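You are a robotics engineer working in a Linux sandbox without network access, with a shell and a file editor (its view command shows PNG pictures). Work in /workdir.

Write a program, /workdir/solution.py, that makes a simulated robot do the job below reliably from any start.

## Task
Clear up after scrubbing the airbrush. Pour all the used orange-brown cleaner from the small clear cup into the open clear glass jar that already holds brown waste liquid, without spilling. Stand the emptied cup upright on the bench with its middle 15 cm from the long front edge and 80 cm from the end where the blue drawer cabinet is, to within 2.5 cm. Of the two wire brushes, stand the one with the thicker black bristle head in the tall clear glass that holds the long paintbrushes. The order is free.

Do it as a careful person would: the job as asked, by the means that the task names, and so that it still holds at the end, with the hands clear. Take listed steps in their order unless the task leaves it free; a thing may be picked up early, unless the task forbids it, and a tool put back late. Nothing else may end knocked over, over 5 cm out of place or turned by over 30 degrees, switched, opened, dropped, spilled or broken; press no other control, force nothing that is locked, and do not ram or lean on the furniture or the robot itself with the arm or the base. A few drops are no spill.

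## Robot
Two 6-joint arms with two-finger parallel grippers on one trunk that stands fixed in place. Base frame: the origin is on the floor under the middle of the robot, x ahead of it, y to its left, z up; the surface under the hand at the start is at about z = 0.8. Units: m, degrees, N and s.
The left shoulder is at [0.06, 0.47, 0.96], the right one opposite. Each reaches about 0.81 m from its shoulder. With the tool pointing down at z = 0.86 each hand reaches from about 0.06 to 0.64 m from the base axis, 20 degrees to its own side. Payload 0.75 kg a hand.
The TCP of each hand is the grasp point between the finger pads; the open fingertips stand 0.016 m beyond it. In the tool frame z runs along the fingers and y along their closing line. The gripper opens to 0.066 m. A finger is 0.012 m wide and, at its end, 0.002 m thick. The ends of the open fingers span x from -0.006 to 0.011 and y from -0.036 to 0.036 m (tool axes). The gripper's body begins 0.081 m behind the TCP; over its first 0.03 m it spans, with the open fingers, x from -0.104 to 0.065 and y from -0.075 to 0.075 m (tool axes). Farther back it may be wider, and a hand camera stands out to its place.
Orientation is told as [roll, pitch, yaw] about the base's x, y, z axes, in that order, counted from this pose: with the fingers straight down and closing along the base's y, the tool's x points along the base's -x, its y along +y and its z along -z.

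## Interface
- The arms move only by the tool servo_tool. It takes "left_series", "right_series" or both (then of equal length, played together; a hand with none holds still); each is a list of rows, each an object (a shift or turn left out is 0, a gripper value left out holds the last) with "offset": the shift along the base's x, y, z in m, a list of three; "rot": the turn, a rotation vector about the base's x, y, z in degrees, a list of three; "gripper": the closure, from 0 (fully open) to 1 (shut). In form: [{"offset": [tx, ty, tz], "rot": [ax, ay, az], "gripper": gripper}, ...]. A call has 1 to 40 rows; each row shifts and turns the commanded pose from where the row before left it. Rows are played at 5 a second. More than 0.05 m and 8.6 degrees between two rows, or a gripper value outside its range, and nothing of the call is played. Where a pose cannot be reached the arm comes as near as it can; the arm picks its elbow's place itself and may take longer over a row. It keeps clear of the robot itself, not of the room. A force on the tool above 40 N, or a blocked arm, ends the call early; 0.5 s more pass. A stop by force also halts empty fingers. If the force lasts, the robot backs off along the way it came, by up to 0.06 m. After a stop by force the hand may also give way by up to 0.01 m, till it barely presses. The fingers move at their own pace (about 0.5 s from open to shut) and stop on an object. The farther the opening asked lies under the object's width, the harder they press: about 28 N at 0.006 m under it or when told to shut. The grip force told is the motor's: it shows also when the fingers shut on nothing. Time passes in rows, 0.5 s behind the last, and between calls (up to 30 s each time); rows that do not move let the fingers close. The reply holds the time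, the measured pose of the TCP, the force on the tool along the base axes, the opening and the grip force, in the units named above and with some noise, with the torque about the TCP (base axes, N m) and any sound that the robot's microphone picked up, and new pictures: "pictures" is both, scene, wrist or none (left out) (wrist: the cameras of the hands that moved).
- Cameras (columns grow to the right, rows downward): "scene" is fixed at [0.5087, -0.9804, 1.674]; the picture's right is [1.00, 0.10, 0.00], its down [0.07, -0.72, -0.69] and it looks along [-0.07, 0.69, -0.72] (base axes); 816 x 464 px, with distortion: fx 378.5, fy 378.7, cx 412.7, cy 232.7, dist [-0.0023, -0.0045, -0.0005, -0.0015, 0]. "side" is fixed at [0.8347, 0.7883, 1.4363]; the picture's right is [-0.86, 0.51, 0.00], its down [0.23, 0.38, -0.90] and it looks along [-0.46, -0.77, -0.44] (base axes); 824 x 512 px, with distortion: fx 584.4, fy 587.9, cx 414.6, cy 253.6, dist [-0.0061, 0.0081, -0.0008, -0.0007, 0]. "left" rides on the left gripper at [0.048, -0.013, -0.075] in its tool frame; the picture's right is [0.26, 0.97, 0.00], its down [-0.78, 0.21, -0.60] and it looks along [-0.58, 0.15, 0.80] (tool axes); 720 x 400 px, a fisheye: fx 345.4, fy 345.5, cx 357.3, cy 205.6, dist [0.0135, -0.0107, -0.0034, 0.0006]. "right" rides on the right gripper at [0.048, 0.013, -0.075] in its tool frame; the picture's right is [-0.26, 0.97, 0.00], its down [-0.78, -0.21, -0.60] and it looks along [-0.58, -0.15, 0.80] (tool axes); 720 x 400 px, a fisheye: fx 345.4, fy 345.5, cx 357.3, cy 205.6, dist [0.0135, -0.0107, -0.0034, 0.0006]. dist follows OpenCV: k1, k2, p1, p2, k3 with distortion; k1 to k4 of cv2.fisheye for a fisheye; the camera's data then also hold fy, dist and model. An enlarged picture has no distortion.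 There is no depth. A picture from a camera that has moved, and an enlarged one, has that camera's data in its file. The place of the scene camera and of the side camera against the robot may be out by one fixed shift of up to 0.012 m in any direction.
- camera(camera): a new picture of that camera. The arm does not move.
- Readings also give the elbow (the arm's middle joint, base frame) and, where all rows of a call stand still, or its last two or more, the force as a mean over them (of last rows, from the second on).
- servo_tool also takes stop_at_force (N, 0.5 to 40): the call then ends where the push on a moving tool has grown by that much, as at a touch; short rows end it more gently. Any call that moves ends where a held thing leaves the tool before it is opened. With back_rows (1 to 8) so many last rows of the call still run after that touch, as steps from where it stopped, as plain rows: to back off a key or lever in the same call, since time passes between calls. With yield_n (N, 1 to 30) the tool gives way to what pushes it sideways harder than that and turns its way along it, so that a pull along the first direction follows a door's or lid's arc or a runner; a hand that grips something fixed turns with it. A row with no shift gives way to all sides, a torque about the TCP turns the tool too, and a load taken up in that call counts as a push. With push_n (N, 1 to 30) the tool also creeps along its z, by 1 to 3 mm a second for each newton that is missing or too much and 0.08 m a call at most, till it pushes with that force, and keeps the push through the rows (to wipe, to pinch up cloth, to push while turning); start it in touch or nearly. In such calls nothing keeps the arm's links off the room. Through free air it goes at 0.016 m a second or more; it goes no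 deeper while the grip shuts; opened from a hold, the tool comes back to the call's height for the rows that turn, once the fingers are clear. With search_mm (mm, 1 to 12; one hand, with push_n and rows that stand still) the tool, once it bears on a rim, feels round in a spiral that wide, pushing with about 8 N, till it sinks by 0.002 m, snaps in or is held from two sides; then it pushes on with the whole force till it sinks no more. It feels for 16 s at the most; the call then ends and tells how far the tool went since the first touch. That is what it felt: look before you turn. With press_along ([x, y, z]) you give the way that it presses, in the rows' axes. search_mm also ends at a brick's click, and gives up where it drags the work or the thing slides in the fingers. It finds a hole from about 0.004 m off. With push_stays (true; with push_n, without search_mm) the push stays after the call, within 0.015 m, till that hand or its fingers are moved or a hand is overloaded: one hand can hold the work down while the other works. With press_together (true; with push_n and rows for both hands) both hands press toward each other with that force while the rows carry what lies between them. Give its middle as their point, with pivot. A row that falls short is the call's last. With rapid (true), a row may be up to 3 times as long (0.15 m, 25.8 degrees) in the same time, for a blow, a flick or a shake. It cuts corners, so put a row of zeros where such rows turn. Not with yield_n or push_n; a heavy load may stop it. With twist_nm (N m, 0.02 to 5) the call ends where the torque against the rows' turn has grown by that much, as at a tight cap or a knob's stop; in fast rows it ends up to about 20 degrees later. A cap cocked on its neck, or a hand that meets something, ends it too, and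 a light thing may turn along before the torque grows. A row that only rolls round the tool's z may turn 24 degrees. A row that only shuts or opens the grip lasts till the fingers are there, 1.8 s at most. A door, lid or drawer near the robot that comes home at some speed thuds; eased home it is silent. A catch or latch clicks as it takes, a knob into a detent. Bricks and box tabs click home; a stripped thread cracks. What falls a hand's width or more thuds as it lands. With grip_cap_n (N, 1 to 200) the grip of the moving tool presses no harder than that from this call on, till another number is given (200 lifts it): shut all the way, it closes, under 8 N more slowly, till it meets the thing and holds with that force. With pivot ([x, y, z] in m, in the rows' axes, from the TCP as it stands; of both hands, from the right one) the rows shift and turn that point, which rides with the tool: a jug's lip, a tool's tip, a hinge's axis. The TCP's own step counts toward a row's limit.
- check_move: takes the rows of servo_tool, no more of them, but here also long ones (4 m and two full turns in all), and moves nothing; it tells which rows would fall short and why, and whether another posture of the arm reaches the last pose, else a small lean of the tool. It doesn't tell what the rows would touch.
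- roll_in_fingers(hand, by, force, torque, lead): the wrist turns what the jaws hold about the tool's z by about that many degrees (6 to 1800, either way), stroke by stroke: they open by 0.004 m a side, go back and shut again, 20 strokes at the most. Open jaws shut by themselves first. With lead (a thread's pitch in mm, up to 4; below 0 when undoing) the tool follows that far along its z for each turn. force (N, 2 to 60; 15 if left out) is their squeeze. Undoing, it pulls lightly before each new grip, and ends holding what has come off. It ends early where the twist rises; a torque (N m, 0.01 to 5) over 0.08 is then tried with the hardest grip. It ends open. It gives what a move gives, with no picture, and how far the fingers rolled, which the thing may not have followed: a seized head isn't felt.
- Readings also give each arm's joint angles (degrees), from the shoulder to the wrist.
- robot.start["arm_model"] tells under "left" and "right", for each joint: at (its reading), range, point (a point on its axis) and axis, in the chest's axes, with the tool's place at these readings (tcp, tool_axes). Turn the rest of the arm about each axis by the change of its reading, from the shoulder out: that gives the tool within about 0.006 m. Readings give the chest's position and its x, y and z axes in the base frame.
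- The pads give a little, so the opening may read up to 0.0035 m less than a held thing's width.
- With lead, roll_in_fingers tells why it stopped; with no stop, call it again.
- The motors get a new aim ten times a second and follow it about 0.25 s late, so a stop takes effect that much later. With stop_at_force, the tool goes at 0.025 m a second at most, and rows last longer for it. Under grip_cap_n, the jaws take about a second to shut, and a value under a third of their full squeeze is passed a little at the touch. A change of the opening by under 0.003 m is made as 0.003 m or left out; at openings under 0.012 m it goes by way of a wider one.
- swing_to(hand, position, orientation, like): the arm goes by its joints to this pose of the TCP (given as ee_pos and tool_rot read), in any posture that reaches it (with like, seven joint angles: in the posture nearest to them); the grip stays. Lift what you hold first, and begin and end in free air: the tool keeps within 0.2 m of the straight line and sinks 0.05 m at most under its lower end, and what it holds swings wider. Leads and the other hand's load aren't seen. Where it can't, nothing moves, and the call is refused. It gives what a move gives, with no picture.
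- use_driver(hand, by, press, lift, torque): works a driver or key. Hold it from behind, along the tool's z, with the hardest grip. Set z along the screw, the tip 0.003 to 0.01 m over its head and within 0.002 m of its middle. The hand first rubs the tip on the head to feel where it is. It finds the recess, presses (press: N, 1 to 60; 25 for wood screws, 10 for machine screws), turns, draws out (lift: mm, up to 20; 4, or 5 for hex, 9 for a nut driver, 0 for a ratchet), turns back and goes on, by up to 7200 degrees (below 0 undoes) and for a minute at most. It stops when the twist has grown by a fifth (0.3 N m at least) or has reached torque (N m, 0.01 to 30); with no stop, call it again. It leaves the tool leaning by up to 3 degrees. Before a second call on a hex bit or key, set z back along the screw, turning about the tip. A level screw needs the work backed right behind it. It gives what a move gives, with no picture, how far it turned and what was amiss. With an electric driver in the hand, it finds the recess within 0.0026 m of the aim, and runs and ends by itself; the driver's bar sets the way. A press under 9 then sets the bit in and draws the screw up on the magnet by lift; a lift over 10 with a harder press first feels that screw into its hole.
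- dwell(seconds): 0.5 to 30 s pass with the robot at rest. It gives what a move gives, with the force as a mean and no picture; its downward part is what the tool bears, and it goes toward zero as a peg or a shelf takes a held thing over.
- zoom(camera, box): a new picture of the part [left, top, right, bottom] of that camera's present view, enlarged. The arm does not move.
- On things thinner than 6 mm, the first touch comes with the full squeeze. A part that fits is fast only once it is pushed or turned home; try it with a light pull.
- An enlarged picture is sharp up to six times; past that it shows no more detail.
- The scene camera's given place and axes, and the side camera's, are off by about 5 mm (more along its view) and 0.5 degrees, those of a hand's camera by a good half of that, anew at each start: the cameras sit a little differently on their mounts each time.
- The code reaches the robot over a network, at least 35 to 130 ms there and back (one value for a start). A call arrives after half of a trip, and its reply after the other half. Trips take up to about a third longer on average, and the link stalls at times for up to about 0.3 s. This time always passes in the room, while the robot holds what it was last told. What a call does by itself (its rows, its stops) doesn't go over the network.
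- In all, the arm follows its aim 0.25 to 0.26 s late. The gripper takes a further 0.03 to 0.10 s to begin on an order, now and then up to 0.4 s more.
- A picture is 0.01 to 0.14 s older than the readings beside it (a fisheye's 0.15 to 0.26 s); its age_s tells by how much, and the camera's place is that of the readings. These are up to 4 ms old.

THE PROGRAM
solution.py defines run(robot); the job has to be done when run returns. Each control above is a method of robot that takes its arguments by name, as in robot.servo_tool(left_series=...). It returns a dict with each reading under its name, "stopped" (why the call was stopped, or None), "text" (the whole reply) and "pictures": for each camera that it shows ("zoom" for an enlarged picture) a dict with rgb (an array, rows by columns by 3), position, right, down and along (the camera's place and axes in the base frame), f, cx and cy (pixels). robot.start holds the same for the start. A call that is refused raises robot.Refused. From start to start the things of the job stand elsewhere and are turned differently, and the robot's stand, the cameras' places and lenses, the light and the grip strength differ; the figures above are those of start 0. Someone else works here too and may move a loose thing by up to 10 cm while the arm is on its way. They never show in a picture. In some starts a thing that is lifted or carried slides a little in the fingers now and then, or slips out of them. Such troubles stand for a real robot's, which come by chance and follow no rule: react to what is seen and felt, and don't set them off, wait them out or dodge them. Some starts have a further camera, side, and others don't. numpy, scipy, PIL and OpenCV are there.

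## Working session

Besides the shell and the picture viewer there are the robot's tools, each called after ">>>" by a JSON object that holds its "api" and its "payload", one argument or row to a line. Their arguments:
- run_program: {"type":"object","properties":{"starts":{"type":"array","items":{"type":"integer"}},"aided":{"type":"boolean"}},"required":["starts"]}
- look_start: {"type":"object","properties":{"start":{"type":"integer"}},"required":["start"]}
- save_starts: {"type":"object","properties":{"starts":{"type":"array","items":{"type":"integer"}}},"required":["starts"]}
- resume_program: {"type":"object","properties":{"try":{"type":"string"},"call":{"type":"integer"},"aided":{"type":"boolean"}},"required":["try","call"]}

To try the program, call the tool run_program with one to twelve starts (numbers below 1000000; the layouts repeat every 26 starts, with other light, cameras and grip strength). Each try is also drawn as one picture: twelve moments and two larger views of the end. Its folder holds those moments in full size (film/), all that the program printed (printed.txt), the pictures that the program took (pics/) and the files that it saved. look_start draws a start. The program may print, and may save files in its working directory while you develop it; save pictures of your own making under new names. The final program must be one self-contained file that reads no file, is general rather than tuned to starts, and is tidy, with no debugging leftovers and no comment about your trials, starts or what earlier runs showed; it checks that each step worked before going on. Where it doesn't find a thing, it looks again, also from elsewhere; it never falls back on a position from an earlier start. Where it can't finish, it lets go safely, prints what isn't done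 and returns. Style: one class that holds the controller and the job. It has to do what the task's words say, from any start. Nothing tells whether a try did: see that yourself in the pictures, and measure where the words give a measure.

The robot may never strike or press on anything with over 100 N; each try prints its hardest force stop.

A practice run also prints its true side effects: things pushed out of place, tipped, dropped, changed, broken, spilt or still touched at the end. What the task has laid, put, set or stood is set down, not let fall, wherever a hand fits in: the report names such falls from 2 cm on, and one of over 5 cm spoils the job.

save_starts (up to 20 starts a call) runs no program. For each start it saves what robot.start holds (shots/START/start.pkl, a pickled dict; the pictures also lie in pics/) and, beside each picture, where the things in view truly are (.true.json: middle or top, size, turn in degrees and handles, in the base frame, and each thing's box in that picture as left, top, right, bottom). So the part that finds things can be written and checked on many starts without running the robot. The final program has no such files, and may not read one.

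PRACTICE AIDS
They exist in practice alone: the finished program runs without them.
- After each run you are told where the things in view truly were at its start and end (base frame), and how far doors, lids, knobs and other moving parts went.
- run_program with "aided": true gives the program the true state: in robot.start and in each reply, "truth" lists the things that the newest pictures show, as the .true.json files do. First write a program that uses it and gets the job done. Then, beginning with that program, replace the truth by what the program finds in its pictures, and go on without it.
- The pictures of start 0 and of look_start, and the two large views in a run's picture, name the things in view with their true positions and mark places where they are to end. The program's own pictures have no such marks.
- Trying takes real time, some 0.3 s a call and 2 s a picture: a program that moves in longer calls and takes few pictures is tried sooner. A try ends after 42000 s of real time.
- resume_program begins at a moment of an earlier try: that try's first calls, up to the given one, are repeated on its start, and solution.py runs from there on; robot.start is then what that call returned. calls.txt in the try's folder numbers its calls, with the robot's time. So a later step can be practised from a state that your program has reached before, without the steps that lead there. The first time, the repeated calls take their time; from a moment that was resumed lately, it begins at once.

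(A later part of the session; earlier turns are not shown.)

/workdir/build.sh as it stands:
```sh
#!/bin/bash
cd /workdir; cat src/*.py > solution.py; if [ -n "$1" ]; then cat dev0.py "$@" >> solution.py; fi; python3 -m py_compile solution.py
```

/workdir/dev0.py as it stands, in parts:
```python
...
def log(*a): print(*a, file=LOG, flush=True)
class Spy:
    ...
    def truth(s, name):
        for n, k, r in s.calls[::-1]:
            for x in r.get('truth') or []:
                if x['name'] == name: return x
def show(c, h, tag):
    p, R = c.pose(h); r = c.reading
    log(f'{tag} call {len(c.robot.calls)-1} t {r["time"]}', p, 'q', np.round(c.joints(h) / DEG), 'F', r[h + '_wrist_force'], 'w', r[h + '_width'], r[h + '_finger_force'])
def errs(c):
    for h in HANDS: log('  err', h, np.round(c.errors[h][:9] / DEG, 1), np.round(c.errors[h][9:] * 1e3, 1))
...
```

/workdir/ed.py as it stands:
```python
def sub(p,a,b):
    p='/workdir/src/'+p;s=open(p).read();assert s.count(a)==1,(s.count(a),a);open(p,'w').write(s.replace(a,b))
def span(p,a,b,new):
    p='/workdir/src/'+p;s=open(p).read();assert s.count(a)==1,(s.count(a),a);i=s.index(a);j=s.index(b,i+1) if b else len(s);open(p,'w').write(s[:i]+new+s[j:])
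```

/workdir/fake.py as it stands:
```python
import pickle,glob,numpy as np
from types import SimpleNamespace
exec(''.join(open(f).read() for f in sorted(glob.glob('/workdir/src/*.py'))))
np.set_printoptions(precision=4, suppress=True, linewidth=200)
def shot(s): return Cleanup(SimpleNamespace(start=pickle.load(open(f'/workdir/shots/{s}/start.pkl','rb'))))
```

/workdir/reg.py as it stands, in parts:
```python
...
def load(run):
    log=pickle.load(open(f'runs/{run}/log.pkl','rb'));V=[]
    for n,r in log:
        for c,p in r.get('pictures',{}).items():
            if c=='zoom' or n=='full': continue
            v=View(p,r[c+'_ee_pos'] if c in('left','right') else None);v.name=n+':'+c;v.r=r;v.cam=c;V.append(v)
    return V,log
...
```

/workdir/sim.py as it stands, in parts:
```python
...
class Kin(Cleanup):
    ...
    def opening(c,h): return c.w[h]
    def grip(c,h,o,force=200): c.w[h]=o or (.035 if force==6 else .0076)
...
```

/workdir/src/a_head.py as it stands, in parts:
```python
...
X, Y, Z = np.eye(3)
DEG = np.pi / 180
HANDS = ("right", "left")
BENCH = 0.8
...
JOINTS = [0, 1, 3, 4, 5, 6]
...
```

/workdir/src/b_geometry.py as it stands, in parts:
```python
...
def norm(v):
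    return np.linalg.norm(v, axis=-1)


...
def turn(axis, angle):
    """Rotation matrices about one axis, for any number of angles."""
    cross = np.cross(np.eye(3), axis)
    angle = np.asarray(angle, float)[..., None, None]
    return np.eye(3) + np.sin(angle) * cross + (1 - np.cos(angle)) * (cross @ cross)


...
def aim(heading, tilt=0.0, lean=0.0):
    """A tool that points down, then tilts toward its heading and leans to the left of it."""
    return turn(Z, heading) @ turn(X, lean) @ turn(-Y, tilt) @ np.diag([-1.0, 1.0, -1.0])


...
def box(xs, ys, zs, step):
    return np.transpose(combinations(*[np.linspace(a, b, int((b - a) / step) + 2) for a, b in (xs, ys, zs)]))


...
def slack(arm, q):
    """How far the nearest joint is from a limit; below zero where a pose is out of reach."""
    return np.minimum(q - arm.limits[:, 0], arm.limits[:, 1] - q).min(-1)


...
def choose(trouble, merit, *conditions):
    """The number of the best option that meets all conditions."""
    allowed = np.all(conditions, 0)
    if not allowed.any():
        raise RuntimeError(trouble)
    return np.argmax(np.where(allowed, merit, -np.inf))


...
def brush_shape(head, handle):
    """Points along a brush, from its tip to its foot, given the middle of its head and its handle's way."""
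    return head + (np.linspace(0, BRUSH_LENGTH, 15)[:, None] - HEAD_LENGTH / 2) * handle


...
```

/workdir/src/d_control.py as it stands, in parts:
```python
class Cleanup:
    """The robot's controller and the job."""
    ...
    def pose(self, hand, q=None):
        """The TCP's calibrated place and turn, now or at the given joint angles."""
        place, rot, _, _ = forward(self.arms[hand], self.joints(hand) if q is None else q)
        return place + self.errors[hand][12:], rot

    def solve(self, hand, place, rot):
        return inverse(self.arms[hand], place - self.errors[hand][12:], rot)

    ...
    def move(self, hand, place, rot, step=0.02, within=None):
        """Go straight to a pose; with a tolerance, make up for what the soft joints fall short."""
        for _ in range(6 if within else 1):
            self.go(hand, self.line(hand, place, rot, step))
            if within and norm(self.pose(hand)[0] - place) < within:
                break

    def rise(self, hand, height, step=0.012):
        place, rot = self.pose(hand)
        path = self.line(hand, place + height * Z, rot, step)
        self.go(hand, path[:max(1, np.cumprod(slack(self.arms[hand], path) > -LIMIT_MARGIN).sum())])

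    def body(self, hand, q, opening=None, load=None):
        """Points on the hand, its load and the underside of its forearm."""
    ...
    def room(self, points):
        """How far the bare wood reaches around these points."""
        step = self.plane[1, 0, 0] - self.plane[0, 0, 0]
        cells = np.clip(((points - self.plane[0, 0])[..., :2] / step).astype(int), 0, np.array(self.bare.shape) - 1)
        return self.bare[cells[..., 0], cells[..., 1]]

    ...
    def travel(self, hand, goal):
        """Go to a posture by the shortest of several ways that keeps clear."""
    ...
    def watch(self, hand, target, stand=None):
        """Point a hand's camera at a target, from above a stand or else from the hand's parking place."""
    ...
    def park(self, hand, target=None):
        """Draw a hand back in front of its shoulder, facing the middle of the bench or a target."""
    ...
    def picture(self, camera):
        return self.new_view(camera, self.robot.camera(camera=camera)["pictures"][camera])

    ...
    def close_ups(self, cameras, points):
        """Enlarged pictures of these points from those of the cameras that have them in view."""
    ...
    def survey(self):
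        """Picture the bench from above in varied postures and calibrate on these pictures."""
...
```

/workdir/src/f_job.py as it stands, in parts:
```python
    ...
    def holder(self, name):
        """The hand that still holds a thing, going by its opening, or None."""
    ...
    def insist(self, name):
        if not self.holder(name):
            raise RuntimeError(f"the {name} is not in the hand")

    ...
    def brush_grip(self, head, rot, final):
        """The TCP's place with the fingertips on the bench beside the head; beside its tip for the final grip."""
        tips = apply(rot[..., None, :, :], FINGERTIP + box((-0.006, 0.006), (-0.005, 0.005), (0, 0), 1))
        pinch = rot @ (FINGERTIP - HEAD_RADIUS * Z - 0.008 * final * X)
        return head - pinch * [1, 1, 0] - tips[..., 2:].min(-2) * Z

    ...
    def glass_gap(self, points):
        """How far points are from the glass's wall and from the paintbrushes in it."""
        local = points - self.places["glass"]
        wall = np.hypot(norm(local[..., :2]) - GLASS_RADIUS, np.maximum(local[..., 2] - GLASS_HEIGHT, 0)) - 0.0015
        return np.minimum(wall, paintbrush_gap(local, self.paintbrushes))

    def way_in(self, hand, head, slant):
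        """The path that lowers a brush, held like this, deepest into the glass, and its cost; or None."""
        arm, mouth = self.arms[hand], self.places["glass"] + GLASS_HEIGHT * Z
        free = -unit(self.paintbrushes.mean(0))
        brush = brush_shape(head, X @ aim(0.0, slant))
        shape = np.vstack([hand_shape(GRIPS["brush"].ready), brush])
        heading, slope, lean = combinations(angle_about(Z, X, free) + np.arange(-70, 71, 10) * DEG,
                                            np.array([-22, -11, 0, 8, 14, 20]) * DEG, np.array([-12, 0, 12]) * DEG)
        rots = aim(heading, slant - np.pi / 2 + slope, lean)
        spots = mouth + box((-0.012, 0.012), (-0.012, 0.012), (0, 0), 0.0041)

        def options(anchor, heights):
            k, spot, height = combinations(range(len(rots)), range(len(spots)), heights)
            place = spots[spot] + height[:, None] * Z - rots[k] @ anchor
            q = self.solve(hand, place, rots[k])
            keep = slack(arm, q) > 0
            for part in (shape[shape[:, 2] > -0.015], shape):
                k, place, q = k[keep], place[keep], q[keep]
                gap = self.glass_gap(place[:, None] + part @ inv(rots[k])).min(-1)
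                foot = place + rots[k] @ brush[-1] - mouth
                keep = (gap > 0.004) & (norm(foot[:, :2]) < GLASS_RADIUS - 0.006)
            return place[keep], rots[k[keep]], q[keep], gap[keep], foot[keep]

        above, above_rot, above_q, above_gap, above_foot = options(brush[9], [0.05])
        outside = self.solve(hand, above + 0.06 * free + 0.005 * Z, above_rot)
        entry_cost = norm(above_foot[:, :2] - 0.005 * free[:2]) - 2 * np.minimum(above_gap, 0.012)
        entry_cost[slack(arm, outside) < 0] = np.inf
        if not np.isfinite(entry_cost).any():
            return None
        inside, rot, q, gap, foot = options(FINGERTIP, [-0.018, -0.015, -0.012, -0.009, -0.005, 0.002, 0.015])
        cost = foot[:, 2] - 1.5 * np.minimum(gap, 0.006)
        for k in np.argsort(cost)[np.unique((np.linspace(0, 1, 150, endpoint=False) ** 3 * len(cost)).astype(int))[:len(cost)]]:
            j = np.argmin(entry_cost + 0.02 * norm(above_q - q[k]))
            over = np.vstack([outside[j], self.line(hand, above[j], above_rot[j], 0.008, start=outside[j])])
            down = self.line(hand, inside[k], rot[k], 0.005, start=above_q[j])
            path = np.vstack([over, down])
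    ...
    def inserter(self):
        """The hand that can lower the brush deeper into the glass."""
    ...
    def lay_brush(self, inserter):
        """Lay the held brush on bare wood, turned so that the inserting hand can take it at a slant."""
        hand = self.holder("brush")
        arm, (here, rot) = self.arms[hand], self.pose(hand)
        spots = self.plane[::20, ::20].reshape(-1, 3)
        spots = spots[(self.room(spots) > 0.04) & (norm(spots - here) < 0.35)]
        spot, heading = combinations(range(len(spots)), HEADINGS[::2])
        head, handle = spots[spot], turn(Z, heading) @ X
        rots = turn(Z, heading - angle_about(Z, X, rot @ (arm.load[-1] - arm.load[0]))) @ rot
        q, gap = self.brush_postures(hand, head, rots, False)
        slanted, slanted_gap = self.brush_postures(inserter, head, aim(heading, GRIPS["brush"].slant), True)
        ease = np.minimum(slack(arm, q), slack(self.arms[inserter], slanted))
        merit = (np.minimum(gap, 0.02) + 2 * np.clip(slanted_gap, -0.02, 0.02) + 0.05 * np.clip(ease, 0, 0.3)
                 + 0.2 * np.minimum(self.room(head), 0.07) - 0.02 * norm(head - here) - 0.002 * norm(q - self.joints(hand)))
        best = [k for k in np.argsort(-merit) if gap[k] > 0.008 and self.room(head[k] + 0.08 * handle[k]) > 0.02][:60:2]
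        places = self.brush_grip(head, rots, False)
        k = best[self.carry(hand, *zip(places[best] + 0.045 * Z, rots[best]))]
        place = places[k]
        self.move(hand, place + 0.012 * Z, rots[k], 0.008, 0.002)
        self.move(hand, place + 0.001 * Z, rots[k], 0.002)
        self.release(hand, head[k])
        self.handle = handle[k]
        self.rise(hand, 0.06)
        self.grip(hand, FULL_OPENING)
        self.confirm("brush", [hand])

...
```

```bash
cd /workdir && tail -n +30 /tmp/bash_jobs.1000/6f982863d8e3/stdout | grep FAIL | sed -E 's/\| FAIL the hand finds no room at the cup stand.*//' | cut -c1-210; python3 - <<'EOF'
from sim import *
c=Kin(4);print(c.arms['right'].points, c.arms['right'].tcp, np.degrees(np.radians(c.robot.start['arm_model']['right']['range']))[JOINTS])
a=c.arms['right']
for t in (42,48):
  for r in (.70,.72,.74,.76,.77,.78,.79):
    print(t,r,(c.solve('right',np.array([.06+r,-.47,.835]),aim(0.,t*DEG))/DEG).round(),(c.solve('right',np.array([.06+r,-.47,.88]),aim(0.,t*DEG))/DEG).round())
EOF
```

```text
14 cup | l -9 lean 0 hd 180 gap 24 | at [0.39 0.01] | l 0 lean -0 hd -140 gap 31 | at [0.39 0.01] | l 45 lean 0 hd -20 gap 25 | fall 4.5 gap 4.2 | FAIL the hand finds no room at the cup empty_cup/take_cup/cup_p
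1 cup | r -9 lean 0 hd 180 gap 36 | at [ 0.39 -0.05] | l 45 lean 0 hd -20 gap 25 | fall 4.7 gap 4.6 | FAIL the hand finds no room at the cup empty_cup/take_cup/cup_pose/choose 
2 jar | r -9 lean -6 hd -180 gap 10 | at [ 0.33 -0.05] | r 45 lean -0 hd 120 gap 25 | fall 4.5 gap 4.0 |  hd 30 gap 3 | FAIL there is no room to pour empty_cup/pouring_path/choose | at [ 0.39 -0.1 ] 448 8s
24 brush | l 18 lean -0 hd -82 gap 8 | FAIL there is no clear way to carry the brush stand_brush/lay_brush/carry |  hd 30 gap 9 | at [ 0.39 -0.1 ] 371 6s
2 jar | r -9 lean -6 hd -180 gap 10 | at [ 0.36 -0.11] | r 45 lean -0 hd 120 gap 22 | fall 4.5 gap 4.0 |  hd 30 gap 3 | FAIL there is no room to pour empty_cup/pouring_path/choose | at [ 0.39 -0.1 ] 432 9s
18 cup | l -9 lean -0 hd -180 gap 51 | at [0.36 0.07] | l 45 lean -0 hd -100 gap 22 | fall 5.2 gap 5.8 | FAIL the hand finds no room at the cup empty_cup/take_cup/cup_pose/choose 
20 cup | l 45 lean 0 hd 12 gap 11 | FAIL there is no clear way to carry the brush stand_brush/lay_brush/carry |  hd 40 gap 9 | at [ 0.34 -0.15] 403 5s
[[ 0.06   -0.4699  0.9119]
 [ 0.06   -0.4699  0.96  ]
 [ 0.1155 -0.3751  1.2454]
 [ 0.2113 -0.2116  1.3094]
 [ 0.2593 -0.1299  1.3414]
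 [ 0.2587 -0.1308  1.2367]] [ 0.2583 -0.1315  1.1417] [[-175.  175.]
 [-104.   70.]
 [   2.  178.]
 [-175.  175.]
 [-105.  126.]
 [-175.  175.]]
42 0.7 [-0. 56. 53.  0. 30. -0.] [-0. 52. 51.  0. 35. -0.]
42 0.72 [-0. 62. 40.  0. 36. -0.] [-0. 59. 37.  0. 42. -0.]
42 0.74 [-0. 77. 11.  0. 50. -0.] [-0. 72. 11.  0. 54. -0.]
42 0.76 [-0. 77. 11.  0. 50. -0.] [-0. 73. 11.  0. 54. -0.]
42 0.77 [-0. 77. 11.  0. 50. -0.] [-0. 73. 11.  0. 54. -0.]
42 0.78 [-0. 77. 11.  0. 50. -0.] [-0. 73. 11.  0. 54. -0.]
42 0.79 [-0. 77. 11.  0. 50. -0.] [-0. 73. 11.  0. 54. -0.]
48 0.7 [-0. 54. 60.  0. 18. -0.] [-0. 50. 59.  0. 24. -0.]
48 0.72 [-0. 59. 50.  0. 23. -0.] [-0. 55. 48.  0. 29. -0.]
48 0.74 [-0. 66. 36.  0. 30. -0.] [-0. 62. 34.  0. 36. -0.]
48 0.76 [-0. 78. 11.  0. 43. -0.] [-0. 74. 11.  0. 47. -0.]
48 0.77 [-0. 78. 11.  0. 43. -0.] [-0. 74. 11.  0. 47. -0.]
48 0.78 [-0. 78. 11.  0. 43. -0.] [-0. 74. 11.  0. 47. -0.]
48 0.79 [-0. 78. 11.  0. 43. -0.] [-0. 74. 11.  0. 47. -0.]
```

```bash
cd /workdir && python3 - <<'EOF'
from ed import *
span('f_job.py','''        best = [k for k in np.argsort(-merit)''','''        self.move(hand, place + 0.012 * Z, rots[k]''','''        k = choose("there is no room to lay the brush down", merit, gap > 0.008, self.room(head + 0.08 * handle) > 0.02)
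        place = self.pose(hand, q[k])[0]
        self.travel(hand, self.solve(hand, place + 0.045 * Z, rots[k]))
''')
sub('f_job.py',"np.array([-22, -11, 0, 8, 14, 20]) * DEG","np.array([-22, -11, 0, 8, 14, 20, 25]) * DEG")
EOF
python3 - <<'EOF'
from sim import *
import sim
c=Kin(4);h='left';a=c.arms[h];op=sim.passable;import fake
def pp(arm,path,m=0):
    if path.ndim==2: L.append((round(slack(arm,path).min()/DEG),round(np.abs(np.diff(path,axis=0)).max()/DEG),round(c.glass_gap(c.body(h,path,.0135,brush)).min()*1e3,1),int(c.glass_gap(c.body(h,path,.0135,brush)).min(-1).argmin())))
    return op(arm,path,m)
fake.passable=pp;L=[]
rot=aim(0.,45*DEG);head=(HEAD_RADIUS*Z-c.brush_grip(np.zeros(3),rot,True))@rot;brush=brush_shape(head,X@rot)
w=c.way_in(h,head,45*DEG);print([tuple(map(float,l)) for l in L[::6]],len(L),(w.over[[0,-1]]/DEG).round(),(w.down[-1]/DEG).round(),w.cost)
EOF
```

```text
[(0.0, 6.0, -3.5, 23.0), (0.0, 6.0, -3.5, 19.0), (2.0, 6.0, -3.5, 20.0), (1.0, 6.0, -3.6, 21.0), (2.0, 6.0, -3.3, 21.0), (0.0, 6.0, -2.9, 21.0), (0.0, 6.0, -3.8, 23.0), (2.0, 6.0, -3.0, 21.0), (0.0, 6.0, -1.1, 20.0), (0.0, 6.0, -3.3, 20.0), (2.0, 5.0, -3.8, 17.0), (0.0, 6.0, -1.3, 18.0), (0.0, 6.0, -2.4, 18.0), (2.0, 6.0, -2.7, 20.0), (1.0, 6.0, -2.5, 19.0), (2.0, 6.0, 4.6, 22.0)] 91 [[ 41.  40.  33. -31. 118. -76.]
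 [ 41.  22.  65. -28. 107. -68.]] [ 43.  39.  56. -28. 112. -69.] -0.08255047595279713
```

```bash
cd /workdir && python3 - <<'EOF'
from ed import *
span('f_job.py','''        outside = self.solve(hand, above + 0.06 * free''','''        entry_cost = ''','''        outside = self.solve(hand, above + 0.06 * free + 0.005 * Z, above_rot)
        for side in turn(Z, np.radians([70, -70])) @ free:
            outside = np.where(slack(arm, outside)[:, None] > 0, outside, self.solve(hand, above + 0.05 * side, above_rot))
''')
EOF
python3 sim.py 0 4 14 19 20 6 18| sed 's/r:cup tilt 42 lean -*0//; s/:brush tilt//g' | cut -c1-150
cat > exp6.py <<'EOF'
NAMES = {'cup': 'small plastic cup', 'jar': 'waste jar', 'glass': 'tall glass', 'brush': 'big cleaning brush'}
cube = lambda p, s: p + box((-s, s), (-s, s), (-s, s), 1)
DATA = []
def keep(c, tag, views, **k):
    DATA.append(dict(tag=tag, views=views, truth={n: c.robot.truth(t) for n, t in NAMES.items()}, poses={h: c.pose(h) for h in HANDS}, call=len(c.robot.calls) - 1, **k))
    n = tag.split()[1] if ' ' in tag else None
    if n in NAMES: t = c.robot.truth(NAMES[n]); log(tag, 'call', len(c.robot.calls) - 1, t['centre'], t['yaw'], t['tilt'], t['foot_top_z'])
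def true_place(c, name):
    t = c.robot.truth(NAMES[name]); p = np.r_[t['centre'][:2], BENCH]
    if name == 'brush':
        d = turn(Z, (t['yaw'] - 90) * DEG) @ X; c.handle = d if c.handle is None or d @ c.handle > 0 else -d; p = p - .0355 * c.handle
    if name == 'glass': c.paintbrushes = turn(Z, (t['yaw'] + np.array([18, 49, 97, 134])[:, None] + [-5, 5]).ravel() * DEG) @ X
    return p
def confirm(c, name, cameras=None):
    h = {'cup': .016, 'jar': .05, 'glass': .1, 'brush': 0}[name]; s = {'cup': .03, 'jar': .055, 'glass': .1, 'brush': .07}[name]
    r = .05 if name == 'glass' else s
    keep(c, 'confirm ' + name, c.close_ups(list(c.errors), c.places[name] + box((-r, r), (-r, r), (0, 2 * h), .03)))
    old, c.places[name] = c.places[name], true_place(c, name)
    if norm(old - c.places[name]) > .015: raise RuntimeError(f'{name} moved {c.places[name] - old}')
def cup_in(c, h):
    c.insist('cup'); p, R = c.pose(h); keep(c, 'hand cup', c.close_ups([h], cube(p - .01 * R @ aim(0., 42 * DEG)[2], .028)), hand=h); log('   in tool', (c.robot.truth(NAMES['cup'])['centre'] - p) @ R, c.opening(h))
def brush_in(c, h):
    c.insist('brush'); p, R = c.pose(h); keep(c, 'hand brush', c.close_ups(list(c.errors), cube(p + R @ c.arms[h].load[8], .05)), hand=h, point=c.arms[h].point); log('   in tool', (c.robot.truth(NAMES['brush'])['centre'] - p) @ R, c.arms[h].load[7], c.opening(h))
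def in_glass(c, h):
    g = c.places['glass']; keep(c, 'after brush', c.close_ups(list(c.errors), g + box((-.05, .05), (-.05, .05), (0, .2), .03)))
    for d in (.07 * X, -.07 * X): c.watch(h, g + .1 * Z, g + d); keep(c, 'top brush', c.close_ups([h], g + box((-.04, .04), (-.04, .04), (0, .16), .03)))
Cleanup.confirm, Cleanup.see_cup_in_hand, Cleanup.see_brush_in_hand, Cleanup.see_brush_in_glass = confirm, cup_in, brush_in, in_glass
_rel = Cleanup.release
def rel(c, h, spot):
    n = c.arms[h].held; show(c, h, 'release'); keep(c, 'release ' + n, c.close_ups(c.fixed, cube(c.pose(h)[0] - .02 * Z, .05))); _rel(c, h, spot)
Cleanup.release = rel
def trial(c, spy):
  try:
    keep(c, 'survey', c.survey()); errs(c)
    for n in NAMES: c.places[n] = true_place(c, n)
    top = np.array(spy.truth('front bench strip')['top']); c.goal = top + .01 * X
    P = c.plane - top + [.38, -.15, .8]; m = (P[..., 0] > .24) & (P[..., 0] < .545) & (P[..., 1] > -.95) & (P[..., 1] < .65)
    for n in ('jar', 'glass'): m &= norm(c.plane - c.places[n]) > .036
    c.bare = cv2.distanceTransform(m.astype(np.uint8), cv2.DIST_L2, 3) * .0015
    for n in NAMES: c.confirm(n)
    for f in (c.stand_brush, c.empty_cup, c.stand_cup):
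        for k in range(3):
            try: f(); break
            except RuntimeError as e:
                m = f'TROUBLE {e} ' + '/'.join(x.name for x in traceback.extract_tb(e.__traceback__)[1:]); log(m); print(m[:200])
                for h in HANDS:
                    n = c.arms[h].held
                    if n and not c.holder(n):
                        c.grip(h, .04); c.rise(h, .05); c.park(h); keep(c, 'lost ' + n, [c.picture(x) for x in c.errors]); c.places[n] = true_place(c, n)
    for h in HANDS: c.park(h)
  finally:
    errs(c); pickle.dump(DATA, open('data.pkl', 'wb')); spy.calls = [(n, k, {a: b for a, b in r.items() if a != 'pictures' or n == 'start'}) for n, k, r in spy.calls]
EOF
./build.sh exp6.py; df -h /workdir | tail -1
```

```text
4 l 0 lean 0 hd -180 gap 69 | at [ 0.3  -0.02] | l 45 lean -0 hd -120 gap 25 | fall 5.4 gap 5.2 |  hd 30 gap 9 | at [ 0.34 -0.1 ] 578 8s
14 l -9 lean 0 hd 180 gap 24 | at [0.45 0.31] | l 45 lean 0 hd -80 gap 25 | fall 4.5 gap 4.2 |  hd 30 gap 9 | at [ 0.39 -0.1 ] 596 12s
19 l -36 lean -0 hd -168 gap 14 | at [0.33 0.13] | r 45 lean -0 hd 40 gap 23 | fall 4.6 gap 4.3 |  hd 10 gap 9 | at [ 0.34 -0.15] 628 11s
20 l 45 lean 0 hd 12 gap 11 | at [0.3  0.16] | l 45 lean 0 hd -120 gap 25 | fall 4.5 gap 4.2 |  hd 10 gap 9 | at [ 0.34 -0.15] 613 7s
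6 r -27 lean 0 hd 180 gap 17 | at [ 0.39 -0.11] | r 45 lean 0 hd 140 gap 25 | fall 5.1 gap 5.3 |  hd 30 gap 9 | at [ 0.39 -0.1 ] 558 5s
18 l -9 lean -0 hd -180 gap 51 | at [0.36 0.07] | l 45 lean -0 hd -100 gap 22 | fall 5.2 gap 5.8 |  hd 30 gap 9 | at [ 0.39 -0.1 ] 617 5s
/dev/vda        252G  2.0G   80G   3% /
```

>>> {"api": "run_program", "payload": {
  "starts": [1,2,3,4,6,16,20,8],
  "aided": true
}}

```text
start 1: the program did not end by itself; ended at 114 s after 74 calls; force stops 0; side effects: none; picture: runs/008_start1/film.png
truly, at the start (base frame, m): small plastic cup middle [0.667, -0.102, 0.816], turned -90.0 degrees; waste jar middle [0.47, -0.263, 0.847], turned 89.0 degrees; front bench strip top [0.38, -0.1, 0.8], turned -90.0 degrees; big cleaning brush middle [0.412, 0.0, 0.804], turned -90.0 degrees; tall glass middle [0.373, 0.141, 0.875], turned -173.0 degrees; art brush middle [0.354, 0.132, 0.926], turned -155.0 degrees; art brush middle [0.361, 0.123, 0.926], turned -123.0 degrees; art brush middle [0.379, 0.12, 0.926], turned -75.0 degrees; art brush middle [0.388, 0.128, 0.924], turned -79.0 degrees
truly, at the end (base frame, m): small plastic cup middle [0.667, -0.102, 0.816], turned -90.0 degrees; waste jar middle [0.47, -0.263, 0.847], turned 89.0 degrees; front bench strip top [0.38, -0.1, 0.8], turned -90.0 degrees; big cleaning brush middle [0.412, 0.0, 0.804], turned -90.0 degrees; tall glass middle [0.373, 0.141, 0.875], turned -173.0 degrees; art brush middle [0.354, 0.132, 0.926], turned -155.0 degrees; art brush middle [0.361, 0.123, 0.926], turned -123.0 degrees; art brush middle [0.388, 0.128, 0.924], turned -79.0 degrees; art brush middle [0.379, 0.12, 0.926], turned -75.0 degrees; waste jar cap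 middle [0.58, -0.44, 0.806], turned -90.0 degrees
truly, parts that move: pliers handle turns from 0 (shut) to 28 (open) degrees: -0 at the start, -0 to -0 on the way, -0 at the end; turntable plate turns from 0 (shut) to 360 (open) degrees: 0 at the start, 0 to 0 on the way, 0 at the end; regulator knob turns from 0 (shut) to 280 (open) degrees: 0 at the start, 0 to 0 on the way, 0 at the end; spray trigger slides from 0 (shut) to 3 (open) mm: -0 at the start, -0 to -0 on the way, -0 at the end

start 2: the program ran to its end; ended at 440 s after 302 calls; force stops 0; side effects: none; picture: runs/008_start2/film.png
truly, at the start (base frame, m): small plastic cup middle [0.667, -0.102, 0.816], turned -90.0 degrees; waste jar middle [0.484, -0.194, 0.847], turned 26.0 degrees; front bench strip top [0.38, -0.1, 0.8], turned -90.0 degrees; big cleaning brush middle [0.412, 0.0, 0.804], turned -90.0 degrees; tall glass middle [0.369, 0.095, 0.875], turned -36.0 degrees; art brush middle [0.367, 0.115, 0.924], turned 58.0 degrees; art brush middle [0.379, 0.114, 0.926], turned 62.0 degrees; art brush middle [0.389, 0.088, 0.926], turned -18.0 degrees; art brush middle [0.39, 0.1, 0.926], turned 14.0 degrees
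truly, at the end (base frame, m): small plastic cup middle [0.397, -0.107, 0.816], turned -114.0 degrees; waste jar middle [0.484, -0.194, 0.847], turned 26.0 degrees; front bench strip top [0.38, -0.1, 0.8], turned -90.0 degrees; big cleaning brush middle [0.38, 0.106, 0.863], turned -48.0 degrees; tall glass middle [0.369, 0.095, 0.875], turned -36.0 degrees; art brush middle [0.367, 0.115, 0.924], turned 58.0 degrees; art brush middle [0.379, 0.115, 0.926], turned 64.0 degrees; art brush middle [0.39, 0.099, 0.926], turned 7.0 degrees; art brush middle [0.389, 0.088, 0.926], turned -18.0 degrees; waste jar cap middle [0.58, -0.44, 0.806], turned -90.0 degrees; whole airbrush middle [0.664, 0.5, 0.877], turned -90.0 degrees
truly, parts that move: pliers handle turns from 0 (shut) to 28 (open) degrees: -0 at the start, -0 to -0 on the way, -0 at the end; turntable plate turns from 0 (shut) to 360 (open) degrees: 0 at the start, 0 to 0 on the way, 0 at the end; spray trigger slides from 0 (shut) to 3 (open) mm: -0 at the start, -0 to -0 on the way, -0 at the end; regulator knob turns from 0 (shut) to 280 (open) degrees: 0 at the start, 0 to 0 on the way, 0 at the end; compressor power key slides from 0 (shut) to 2 (open) mm: -0 at the start, -0 to -0 on the way, -0 at the end
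TROUBLE the brush is not in the hand stand_brush/take_brush/seize/insist
TROUBLE brush moved [0.0012 0.0238 0.    ] stand_brush/take_brush/confirm

start 3: the program ran to its end; ended at 364 s after 255 calls; force stops 0; side effects: none; picture: runs/008_start3/film.png
truly, at the start (base frame, m): small plastic cup middle [0.667, -0.102, 0.816], turned -90.0 degrees; waste jar middle [0.482, -0.337, 0.847], turned 19.0 degrees; front bench strip top [0.38, -0.1, 0.8], turned -90.0 degrees; big cleaning brush middle [0.412, 0.0, 0.804], turned -90.0 degrees; tall glass middle [0.489, 0.252, 0.875], turned 12.0 degrees; art brush middle [0.473, 0.263, 0.924], turned 106.0 degrees; art brush middle [0.481, 0.273, 0.926], turned 110.0 degrees; art brush middle [0.499, 0.271, 0.926], turned 62.0 degrees; art brush middle [0.507, 0.262, 0.926], turned 30.0 degrees
truly, at the end (base frame, m): small plastic cup middle [0.39, -0.098, 0.816], turned -115.0 degrees; waste jar middle [0.482, -0.337, 0.847], turned 19.0 degrees; front bench strip top [0.38, -0.1, 0.8], turned -90.0 degrees; big cleaning brush middle [0.488, 0.25, 0.856], turned 1.0 degrees; tall glass middle [0.489, 0.252, 0.875], turned 12.0 degrees; art brush middle [0.481, 0.273, 0.926], turned 111.0 degrees; art brush middle [0.473, 0.263, 0.924], turned 106.0 degrees; art brush middle [0.499, 0.271, 0.926], turned 61.0 degrees; art brush middle [0.507, 0.262, 0.926], turned 30.0 degrees; waste jar cap middle [0.58, -0.44, 0.806], turned -90.0 degrees
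truly, parts that move: pliers handle turns from 0 (shut) to 28 (open) degrees: -0 at the start, -0 to -0 on the way, -0 at the end; turntable plate turns from 0 (shut) to 360 (open) degrees: 0 at the start, 0 to 0 on the way, 0 at the end; regulator knob turns from 0 (shut) to 280 (open) degrees: 0 at the start, 0 to 0 on the way, 0 at the end; spray trigger slides from 0 (shut) to 3 (open) mm: -0 at the start, -0 to -0 on the way, -0 at the end

start 4: the program did not end by itself; ended at 118 s after 74 calls; force stops 0; side effects: none; picture: runs/008_start4/film.png
truly, at the start (base frame, m): small plastic cup middle [0.617, -0.102, 0.816], turned -90.0 degrees; waste jar middle [0.436, -0.242, 0.847], turned -148.0 degrees; front bench strip top [0.33, -0.1, 0.8], turned -90.0 degrees; big cleaning brush middle [0.362, 0.0, 0.804], turned -90.0 degrees; tall glass middle [0.433, 0.252, 0.875], turned 72.0 degrees; art brush middle [0.415, 0.244, 0.924], turned 166.0 degrees; art brush middle [0.411, 0.256, 0.926], turned 169.0 degrees; art brush middle [0.422, 0.27, 0.926], turned 121.0 degrees; art brush middle [0.433, 0.273, 0.926], turned 90.0 degrees
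truly, at the end (base frame, m): small plastic cup middle [0.617, -0.102, 0.816], turned -90.0 degrees; waste jar middle [0.436, -0.242, 0.847], turned -148.0 degrees; front bench strip top [0.33, -0.1, 0.8], turned -90.0 degrees; big cleaning brush middle [0.362, 0.0, 0.804], turned -90.0 degrees; tall glass middle [0.433, 0.252, 0.875], turned 72.0 degrees; art brush middle [0.422, 0.27, 0.926], turned 121.0 degrees; art brush middle [0.433, 0.273, 0.926], turned 90.0 degrees; art brush middle [0.411, 0.256, 0.926], turned 169.0 degrees; art brush middle [0.415, 0.244, 0.924], turned 166.0 degrees; waste jar cap middle [0.53, -0.44, 0.806], turned -90.0 degrees; spray trigger middle [0.625, 0.5, 0.897], slid to -0.0 (shut 0.0, open 0.003); whole airbrush middle [0.614, 0.5, 0.877], turned -90.0 degrees; air hose middle [0.595, 0.498, 0.813]; blank toy head middle [0.58, -0.735, 0.914], turned -90.0 degrees
truly, parts that move: pliers handle turns from 0 (shut) to 28 (open) degrees: -0 at the start, -0 to -0 on the way, -0 at the end; turntable plate turns from 0 (shut) to 360 (open) degrees: 0 at the start, 0 to 0 on the way, 0 at the end; spray trigger slides from 0 (shut) to 3 (open) mm: -0 at the start, -0 to -0 on the way, -0 at the end; regulator knob turns from 0 (shut) to 280 (open) degrees: 0 at the start, 0 to 0 on the way, 0 at the end

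start 6: the program ran to its end; ended at 368 s after 259 calls; force stops 0; side effects: none; picture: runs/008_start6/film.png
truly, at the start (base frame, m): small plastic cup middle [0.667, -0.102, 0.816], turned -90.0 degrees; waste jar middle [0.507, -0.324, 0.847], turned 166.0 degrees; front bench strip top [0.38, -0.1, 0.8], turned -90.0 degrees; big cleaning brush middle [0.412, 0.0, 0.804], turned -90.0 degrees; tall glass middle [0.484, 0.092, 0.875], turned 11.0 degrees; whole airbrush middle [0.664, 0.5, 0.877], turned -90.0 degrees; air hose middle [0.645, 0.498, 0.813]; art brush middle [0.477, 0.113, 0.926], turned 109.0 degrees; art brush middle [0.468, 0.104, 0.924], turned 105.0 degrees; art brush middle [0.495, 0.111, 0.926], turned 61.0 degrees; art brush middle [0.502, 0.102, 0.926], turned 29.0 degrees; airbrush stand middle [0.675, 0.51, 0.846], turned -90.0 degrees
truly, at the end (base frame, m): small plastic cup middle [0.392, -0.103, 0.816], turned -111.0 degrees; waste jar middle [0.507, -0.324, 0.847], turned 166.0 degrees; front bench strip top [0.38, -0.1, 0.8], turned -90.0 degrees; big cleaning brush middle [0.486, 0.089, 0.855], turned 22.0 degrees; tall glass middle [0.484, 0.092, 0.875], turned 11.0 degrees; waste jar cap middle [0.58, -0.44, 0.806], turned -90.0 degrees; art brush middle [0.477, 0.113, 0.926], turned 109.0 degrees; art brush middle [0.468, 0.104, 0.924], turned 105.0 degrees; art brush middle [0.495, 0.111, 0.926], turned 60.0 degrees
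truly, parts that move: pliers handle turns from 0 (shut) to 28 (open) degrees: -0 at the start, -0 to -0 on the way, -0 at the end; spray trigger slides from 0 (shut) to 3 (open) mm: -0 at the start, -0 to -0 on the way, -0 at the end; turntable plate turns from 0 (shut) to 360 (open) degrees: 0 at the start, 0 to 0 on the way, 0 at the end; regulator knob turns from 0 (shut) to 280 (open) degrees: 0 at the start, 0 to 0 on the way, 0 at the end; soft side of the wash bottle slides from 0 (shut) to 5 (open) mm: -0 at the start, -0 to -0 on the way, -0 at the end

start 16: the program did not end by itself; ended at 113 s after 74 calls; force stops 0; side effects: none; picture: runs/008_start16/film.png
truly, at the start (base frame, m): small plastic cup middle [0.617, -0.102, 0.816], turned -90.0 degrees; waste jar middle [0.353, -0.24, 0.847], turned -105.0 degrees; front bench strip top [0.33, -0.1, 0.8], turned -90.0 degrees; big cleaning brush middle [0.362, 0.0, 0.804], turned -90.0 degrees; tall glass middle [0.392, 0.072, 0.875], turned -96.0 degrees; art brush middle [0.396, 0.052, 0.926], turned -78.0 degrees; whole airbrush middle [0.614, 0.5, 0.877], turned -90.0 degrees; art brush middle [0.407, 0.057, 0.926], turned -47.0 degrees; art brush middle [0.414, 0.073, 0.926], turned 1.0 degrees; art brush middle [0.408, 0.084, 0.924], turned -2.0 degrees; air hose middle [0.595, 0.498, 0.813]; airbrush stand middle [0.625, 0.51, 0.846], turned -90.0 degrees; regulator knob middle [0.791, 0.45, 0.984], turned to 0.0 degrees (shut 0.0, open 280.0); compressor power key middle [0.786, 0.581, 0.965], slid to -0.0 (shut 0.0, open 0.002)
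truly, at the end (base frame, m): small plastic cup middle [0.617, -0.102, 0.816], turned -90.0 degrees; waste jar middle [0.353, -0.24, 0.847], turned -105.0 degrees; front bench strip top [0.33, -0.1, 0.8], turned -90.0 degrees; big cleaning brush middle [0.362, 0.0, 0.804], turned -90.0 degrees; tall glass middle [0.392, 0.072, 0.875], turned -96.0 degrees; waste jar cap middle [0.53, -0.44, 0.806], turned -90.0 degrees; whole airbrush middle [0.614, 0.5, 0.877], turned -90.0 degrees; air hose middle [0.595, 0.498, 0.813]; art brush middle [0.408, 0.084, 0.924], turned -2.0 degrees; blank toy head middle [0.58, -0.735, 0.914], turned -90.0 degrees
truly, parts that move: regulator knob turns from 0 (shut) to 280 (open) degrees: 0 at the start, 0 to 0 on the way, 0 at the end; compressor power key slides from 0 (shut) to 2 (open) mm: -0 at the start, -0 to -0 on the way, -0 at the end; pliers handle turns from 0 (shut) to 28 (open) degrees: -0 at the start, -0 to -0 on the way, -0 at the end; spray trigger slides from 0 (shut) to 3 (open) mm: -0 at the start, -0 to -0 on the way, -0 at the end; soft side of the wash bottle slides from 0 (shut) to 5 (open) mm: -0 at the start, -0 to -0 on the way, -0 at the end; turntable plate turns from 0 (shut) to 360 (open) degrees: 0 at the start, 0 to 0 on the way, 0 at the end

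start 20: the program ran to its end; ended at 410 s after 270 calls; force stops 0; side effects: none; picture: runs/008_start20/film.png
truly, at the start (base frame, m): small plastic cup middle [0.617, -0.152, 0.816], turned -90.0 degrees; waste jar middle [0.437, -0.155, 0.847], turned -57.0 degrees; front bench strip top [0.33, -0.15, 0.8], turned -90.0 degrees; big cleaning brush middle [0.362, -0.05, 0.804], turned -90.0 degrees; tall glass middle [0.386, 0.043, 0.875], turned 145.0 degrees; art brush middle [0.366, 0.049, 0.926], turned 163.0 degrees; art brush middle [0.365, 0.038, 0.926], turned -166.0 degrees; art brush middle [0.376, 0.023, 0.926], turned -118.0 degrees; art brush middle [0.389, 0.023, 0.924], turned -121.0 degrees
truly, at the end (base frame, m): small plastic cup middle [0.34, -0.15, 0.816], turned -93.0 degrees; waste jar middle [0.437, -0.155, 0.847], turned -57.0 degrees; front bench strip top [0.33, -0.15, 0.8], turned -90.0 degrees; big cleaning brush middle [0.389, 0.05, 0.859], turned 155.0 degrees; tall glass middle [0.386, 0.043, 0.875], turned 145.0 degrees; waste jar cap middle [0.53, -0.49, 0.806], turned -90.0 degrees; whole airbrush middle [0.614, 0.45, 0.877], turned -90.0 degrees; air hose middle [0.595, 0.448, 0.813]
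truly, parts that move: pliers handle turns from 0 (shut) to 28 (open) degrees: -0 at the start, -0 to -0 on the way, -0 at the end; turntable plate turns from 0 (shut) to 360 (open) degrees: 0 at the start, 0 to 0 on the way, 0 at the end; regulator knob turns from 0 (shut) to 280 (open) degrees: 0 at the start, 0 to 0 on the way, 0 at the end; spray trigger slides from 0 (shut) to 3 (open) mm: -0 at the start, -0 to -0 on the way, -0 at the end; drain lever turns from 0 (shut) to 90 (open) degrees: -0 at the start, -0 to -0 on the way, -0 at the end

start 8: the program did not end by itself; ended at 113 s after 74 calls; force stops 0; side effects: none; picture: runs/008_start8/film.png
truly, at the start (base frame, m): small plastic cup middle [0.617, -0.152, 0.816], turned -90.0 degrees; waste jar middle [0.427, -0.275, 0.847], turned -162.0 degrees; front bench strip top [0.33, -0.15, 0.8], turned -90.0 degrees; big cleaning brush middle [0.362, -0.05, 0.804], turned -90.0 degrees; tall glass middle [0.307, 0.138, 0.875], turned 57.0 degrees; art brush middle [0.287, 0.135, 0.924], turned 151.0 degrees; art brush middle [0.287, 0.147, 0.926], turned 155.0 degrees; art brush middle [0.301, 0.159, 0.926], turned 107.0 degrees; art brush middle [0.312, 0.158, 0.926], turned 75.0 degrees; airbrush handle middle [0.557, -0.076, 0.806], turned -6.0 degrees
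truly, at the end (base frame, m): small plastic cup middle [0.617, -0.152, 0.816], turned -90.0 degrees; waste jar middle [0.427, -0.275, 0.847], turned -162.0 degrees; front bench strip top [0.33, -0.15, 0.8], turned -90.0 degrees; big cleaning brush middle [0.362, -0.05, 0.804], turned -90.0 degrees; tall glass middle [0.307, 0.138, 0.875], turned 57.0 degrees; art brush middle [0.301, 0.159, 0.926], turned 107.0 degrees; art brush middle [0.312, 0.158, 0.926], turned 75.0 degrees; art brush middle [0.287, 0.147, 0.926], turned 155.0 degrees; art brush middle [0.287, 0.135, 0.924], turned 151.0 degrees; waste jar cap middle [0.53, -0.49, 0.806], turned -90.0 degrees; spray trigger middle [0.625, 0.45, 0.897], slid to -0.0 (shut 0.0, open 0.003); whole airbrush middle [0.614, 0.45, 0.877], turned -90.0 degrees; air hose middle [0.595, 0.448, 0.813]
truly, parts that move: pliers handle turns from 0 (shut) to 28 (open) degrees: -0 at the start, -0 to -0 on the way, -0 at the end; turntable plate turns from 0 (shut) to 360 (open) degrees: 0 at the start, 0 to 0 on the way, 0 at the end; spray trigger slides from 0 (shut) to 3 (open) mm: -0 at the start, -0 to -0 on the way, -0 at the end; regulator knob turns from 0 (shut) to 280 (open) degrees: 0 at the start, 0 to 0 on the way, 0 at the end; compressor power key slides from 0 (shut) to 2 (open) mm: -0 at the start, -0 to -0 on the way, -0 at the end
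```

```bash
cd /workdir; tail -3 runs/008_start1/log.txt; cat runs/008_start1/printed.txt | tail -5; ls runs/008_start1; python3 - <<'EOF'
from sim import *
import resource
c=Kin(1);print(resource.getrusage(0).ru_maxrss);c.inserter();print(resource.getrusage(0).ru_maxrss)
EOF
cut -c1-170 runs/008_start2/log.txt | tail -n +7
```

```text
confirm jar call 66 [0.47, -0.263, 0.847] 89.0 0 [0.8, 0.895]
confirm glass call 70 [0.373, 0.141, 0.875] -173.0 0 [0.8, 0.95]
confirm brush call 74 [0.412, 0.0, 0.804] -90.0 90 [0.8, 0.808]
calls.txt
film
film.png
log.txt
pics
printed.txt
solution.py
156684
2107108
confirm brush call 89 [0.412, 0.0, 0.804] -90.0 90 [0.8, 0.808]
confirm brush call 95 [0.412, 0.0, 0.804] -90.0 90 [0.8, 0.808]
TROUBLE the brush is not in the hand stand_brush/take_brush/seize/insist
confirm brush call 110 [0.411, 0.024, 0.804] 94.0 90 [0.798, 0.81]
TROUBLE brush moved [0.0012 0.0238 0.    ] stand_brush/take_brush/confirm
confirm brush call 127 [0.411, 0.024, 0.804] 94.0 90 [0.798, 0.81]
confirm brush call 134 [0.411, 0.024, 0.804] 94.0 90 [0.798, 0.81]
release call 147 t 228.0 [0.4498 0.1943 0.8183] q [ 30.  28. 103.  24.  36.  89.] F [1.2, -1.4, 5.4] w 0.0076 14.4
release brush call 149 [0.448, 0.146, 0.806] -11.0 89 [0.8, 0.813]
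confirm brush call 156 [0.445, 0.146, 0.804] -12.0 90 [0.799, 0.81]
confirm brush call 171 [0.445, 0.146, 0.804] -12.0 90 [0.799, 0.81]
confirm brush call 177 [0.445, 0.146, 0.804] -12.0 90 [0.799, 0.81]
confirm glass call 193 [0.369, 0.095, 0.875] -36.0 0 [0.8, 0.95]
hand brush call 197 [0.309, 0.06, 1.026] -56.0 167 [0.977, 1.075]
   in tool [-0.0239  0.0031  0.0368] [-0.0244 -0.0012  0.0436] 0.0074
confirm glass call 203 [0.369, 0.095, 0.875] -36.0 0 [0.8, 0.95]
hand brush call 207 [0.361, 0.098, 1.021] -56.0 166 [0.973, 1.07]
   in tool [-0.0242  0.0045  0.0368] [-0.0244 -0.0012  0.0436] 0.0074
release call 215 t 310.1 [0.3653 0.0907 0.9561] q [ 64.  36.  64. -34.  95. -66.] F [-9.2, 20.7, -3.8] w 0.0074 24.0
release brush call 217 [0.371, 0.09, 0.914] -64.0 172 [0.864, 0.963]
after brush call 226 [0.38, 0.106, 0.863] -48.0 170 [0.814, 0.912]
top brush call 228 [0.38, 0.106, 0.863] -48.0 170 [0.814, 0.912]
top brush call 230 [0.38, 0.106, 0.863] -48.0 170 [0.814, 0.912]
confirm cup call 241 [0.667, -0.102, 0.816] -90.0 1 [0.8, 0.832]
confirm cup call 250 [0.667, -0.102, 0.816] -90.0 1 [0.8, 0.832]
hand cup call 257 [0.673, -0.111, 0.854] -104.0 1 [0.838, 0.871]
   in tool [ 0.0091 -0.0104  0.0132] 0.0363
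hand cup call 261 [0.492, -0.212, 0.949] -4.0 2 [0.932, 0.966]
   in tool [0.0076 0.0079 0.0143] 0.0363
confirm jar call 264 [0.484, -0.194, 0.847] 26.0 0 [0.8, 0.895]
confirm jar call 270 [0.484, -0.194, 0.847] 26.0 0 [0.8, 0.895]
hand cup call 276 [0.484, -0.21, 0.926] 63.0 119 [0.895, 0.958]
   in tool [0.0092 0.0091 0.0253] 0.0363
hand cup call 285 [0.394, -0.106, 0.831] -113.0 1 [0.815, 0.847]
   in tool [ 0.0083 -0.0087  0.0156] 0.0363
release call 288 t 419.1 [ 0.3895 -0.1007  0.8333] q [ 58.  25. 112. -76.  25. 104.] F [-0.5, -0.2, 6.7] w 0.0363 5.3
release cup call 290 [0.397, -0.107, 0.816] -114.0 1 [0.8, 0.832]
confirm cup call 299 [0.397, -0.107, 0.816] -114.0 0 [0.8, 0.832]
  err right [-0.7  0.2 -0.3  4.9 -1.7 -2.2 -0.3 -0.3 -0.2] [ 1.   4.8 -9.6 -1.2 -0.7 -0.6]
  err left [ 0.2  0.2  0.  -3.5  2.2  1.5 -0.4  0.1 -0.1] [-1.8  3.1  1.8  0.7  0.5 -0.1]
real 633.7325263023376 cpu 52.243147714
```

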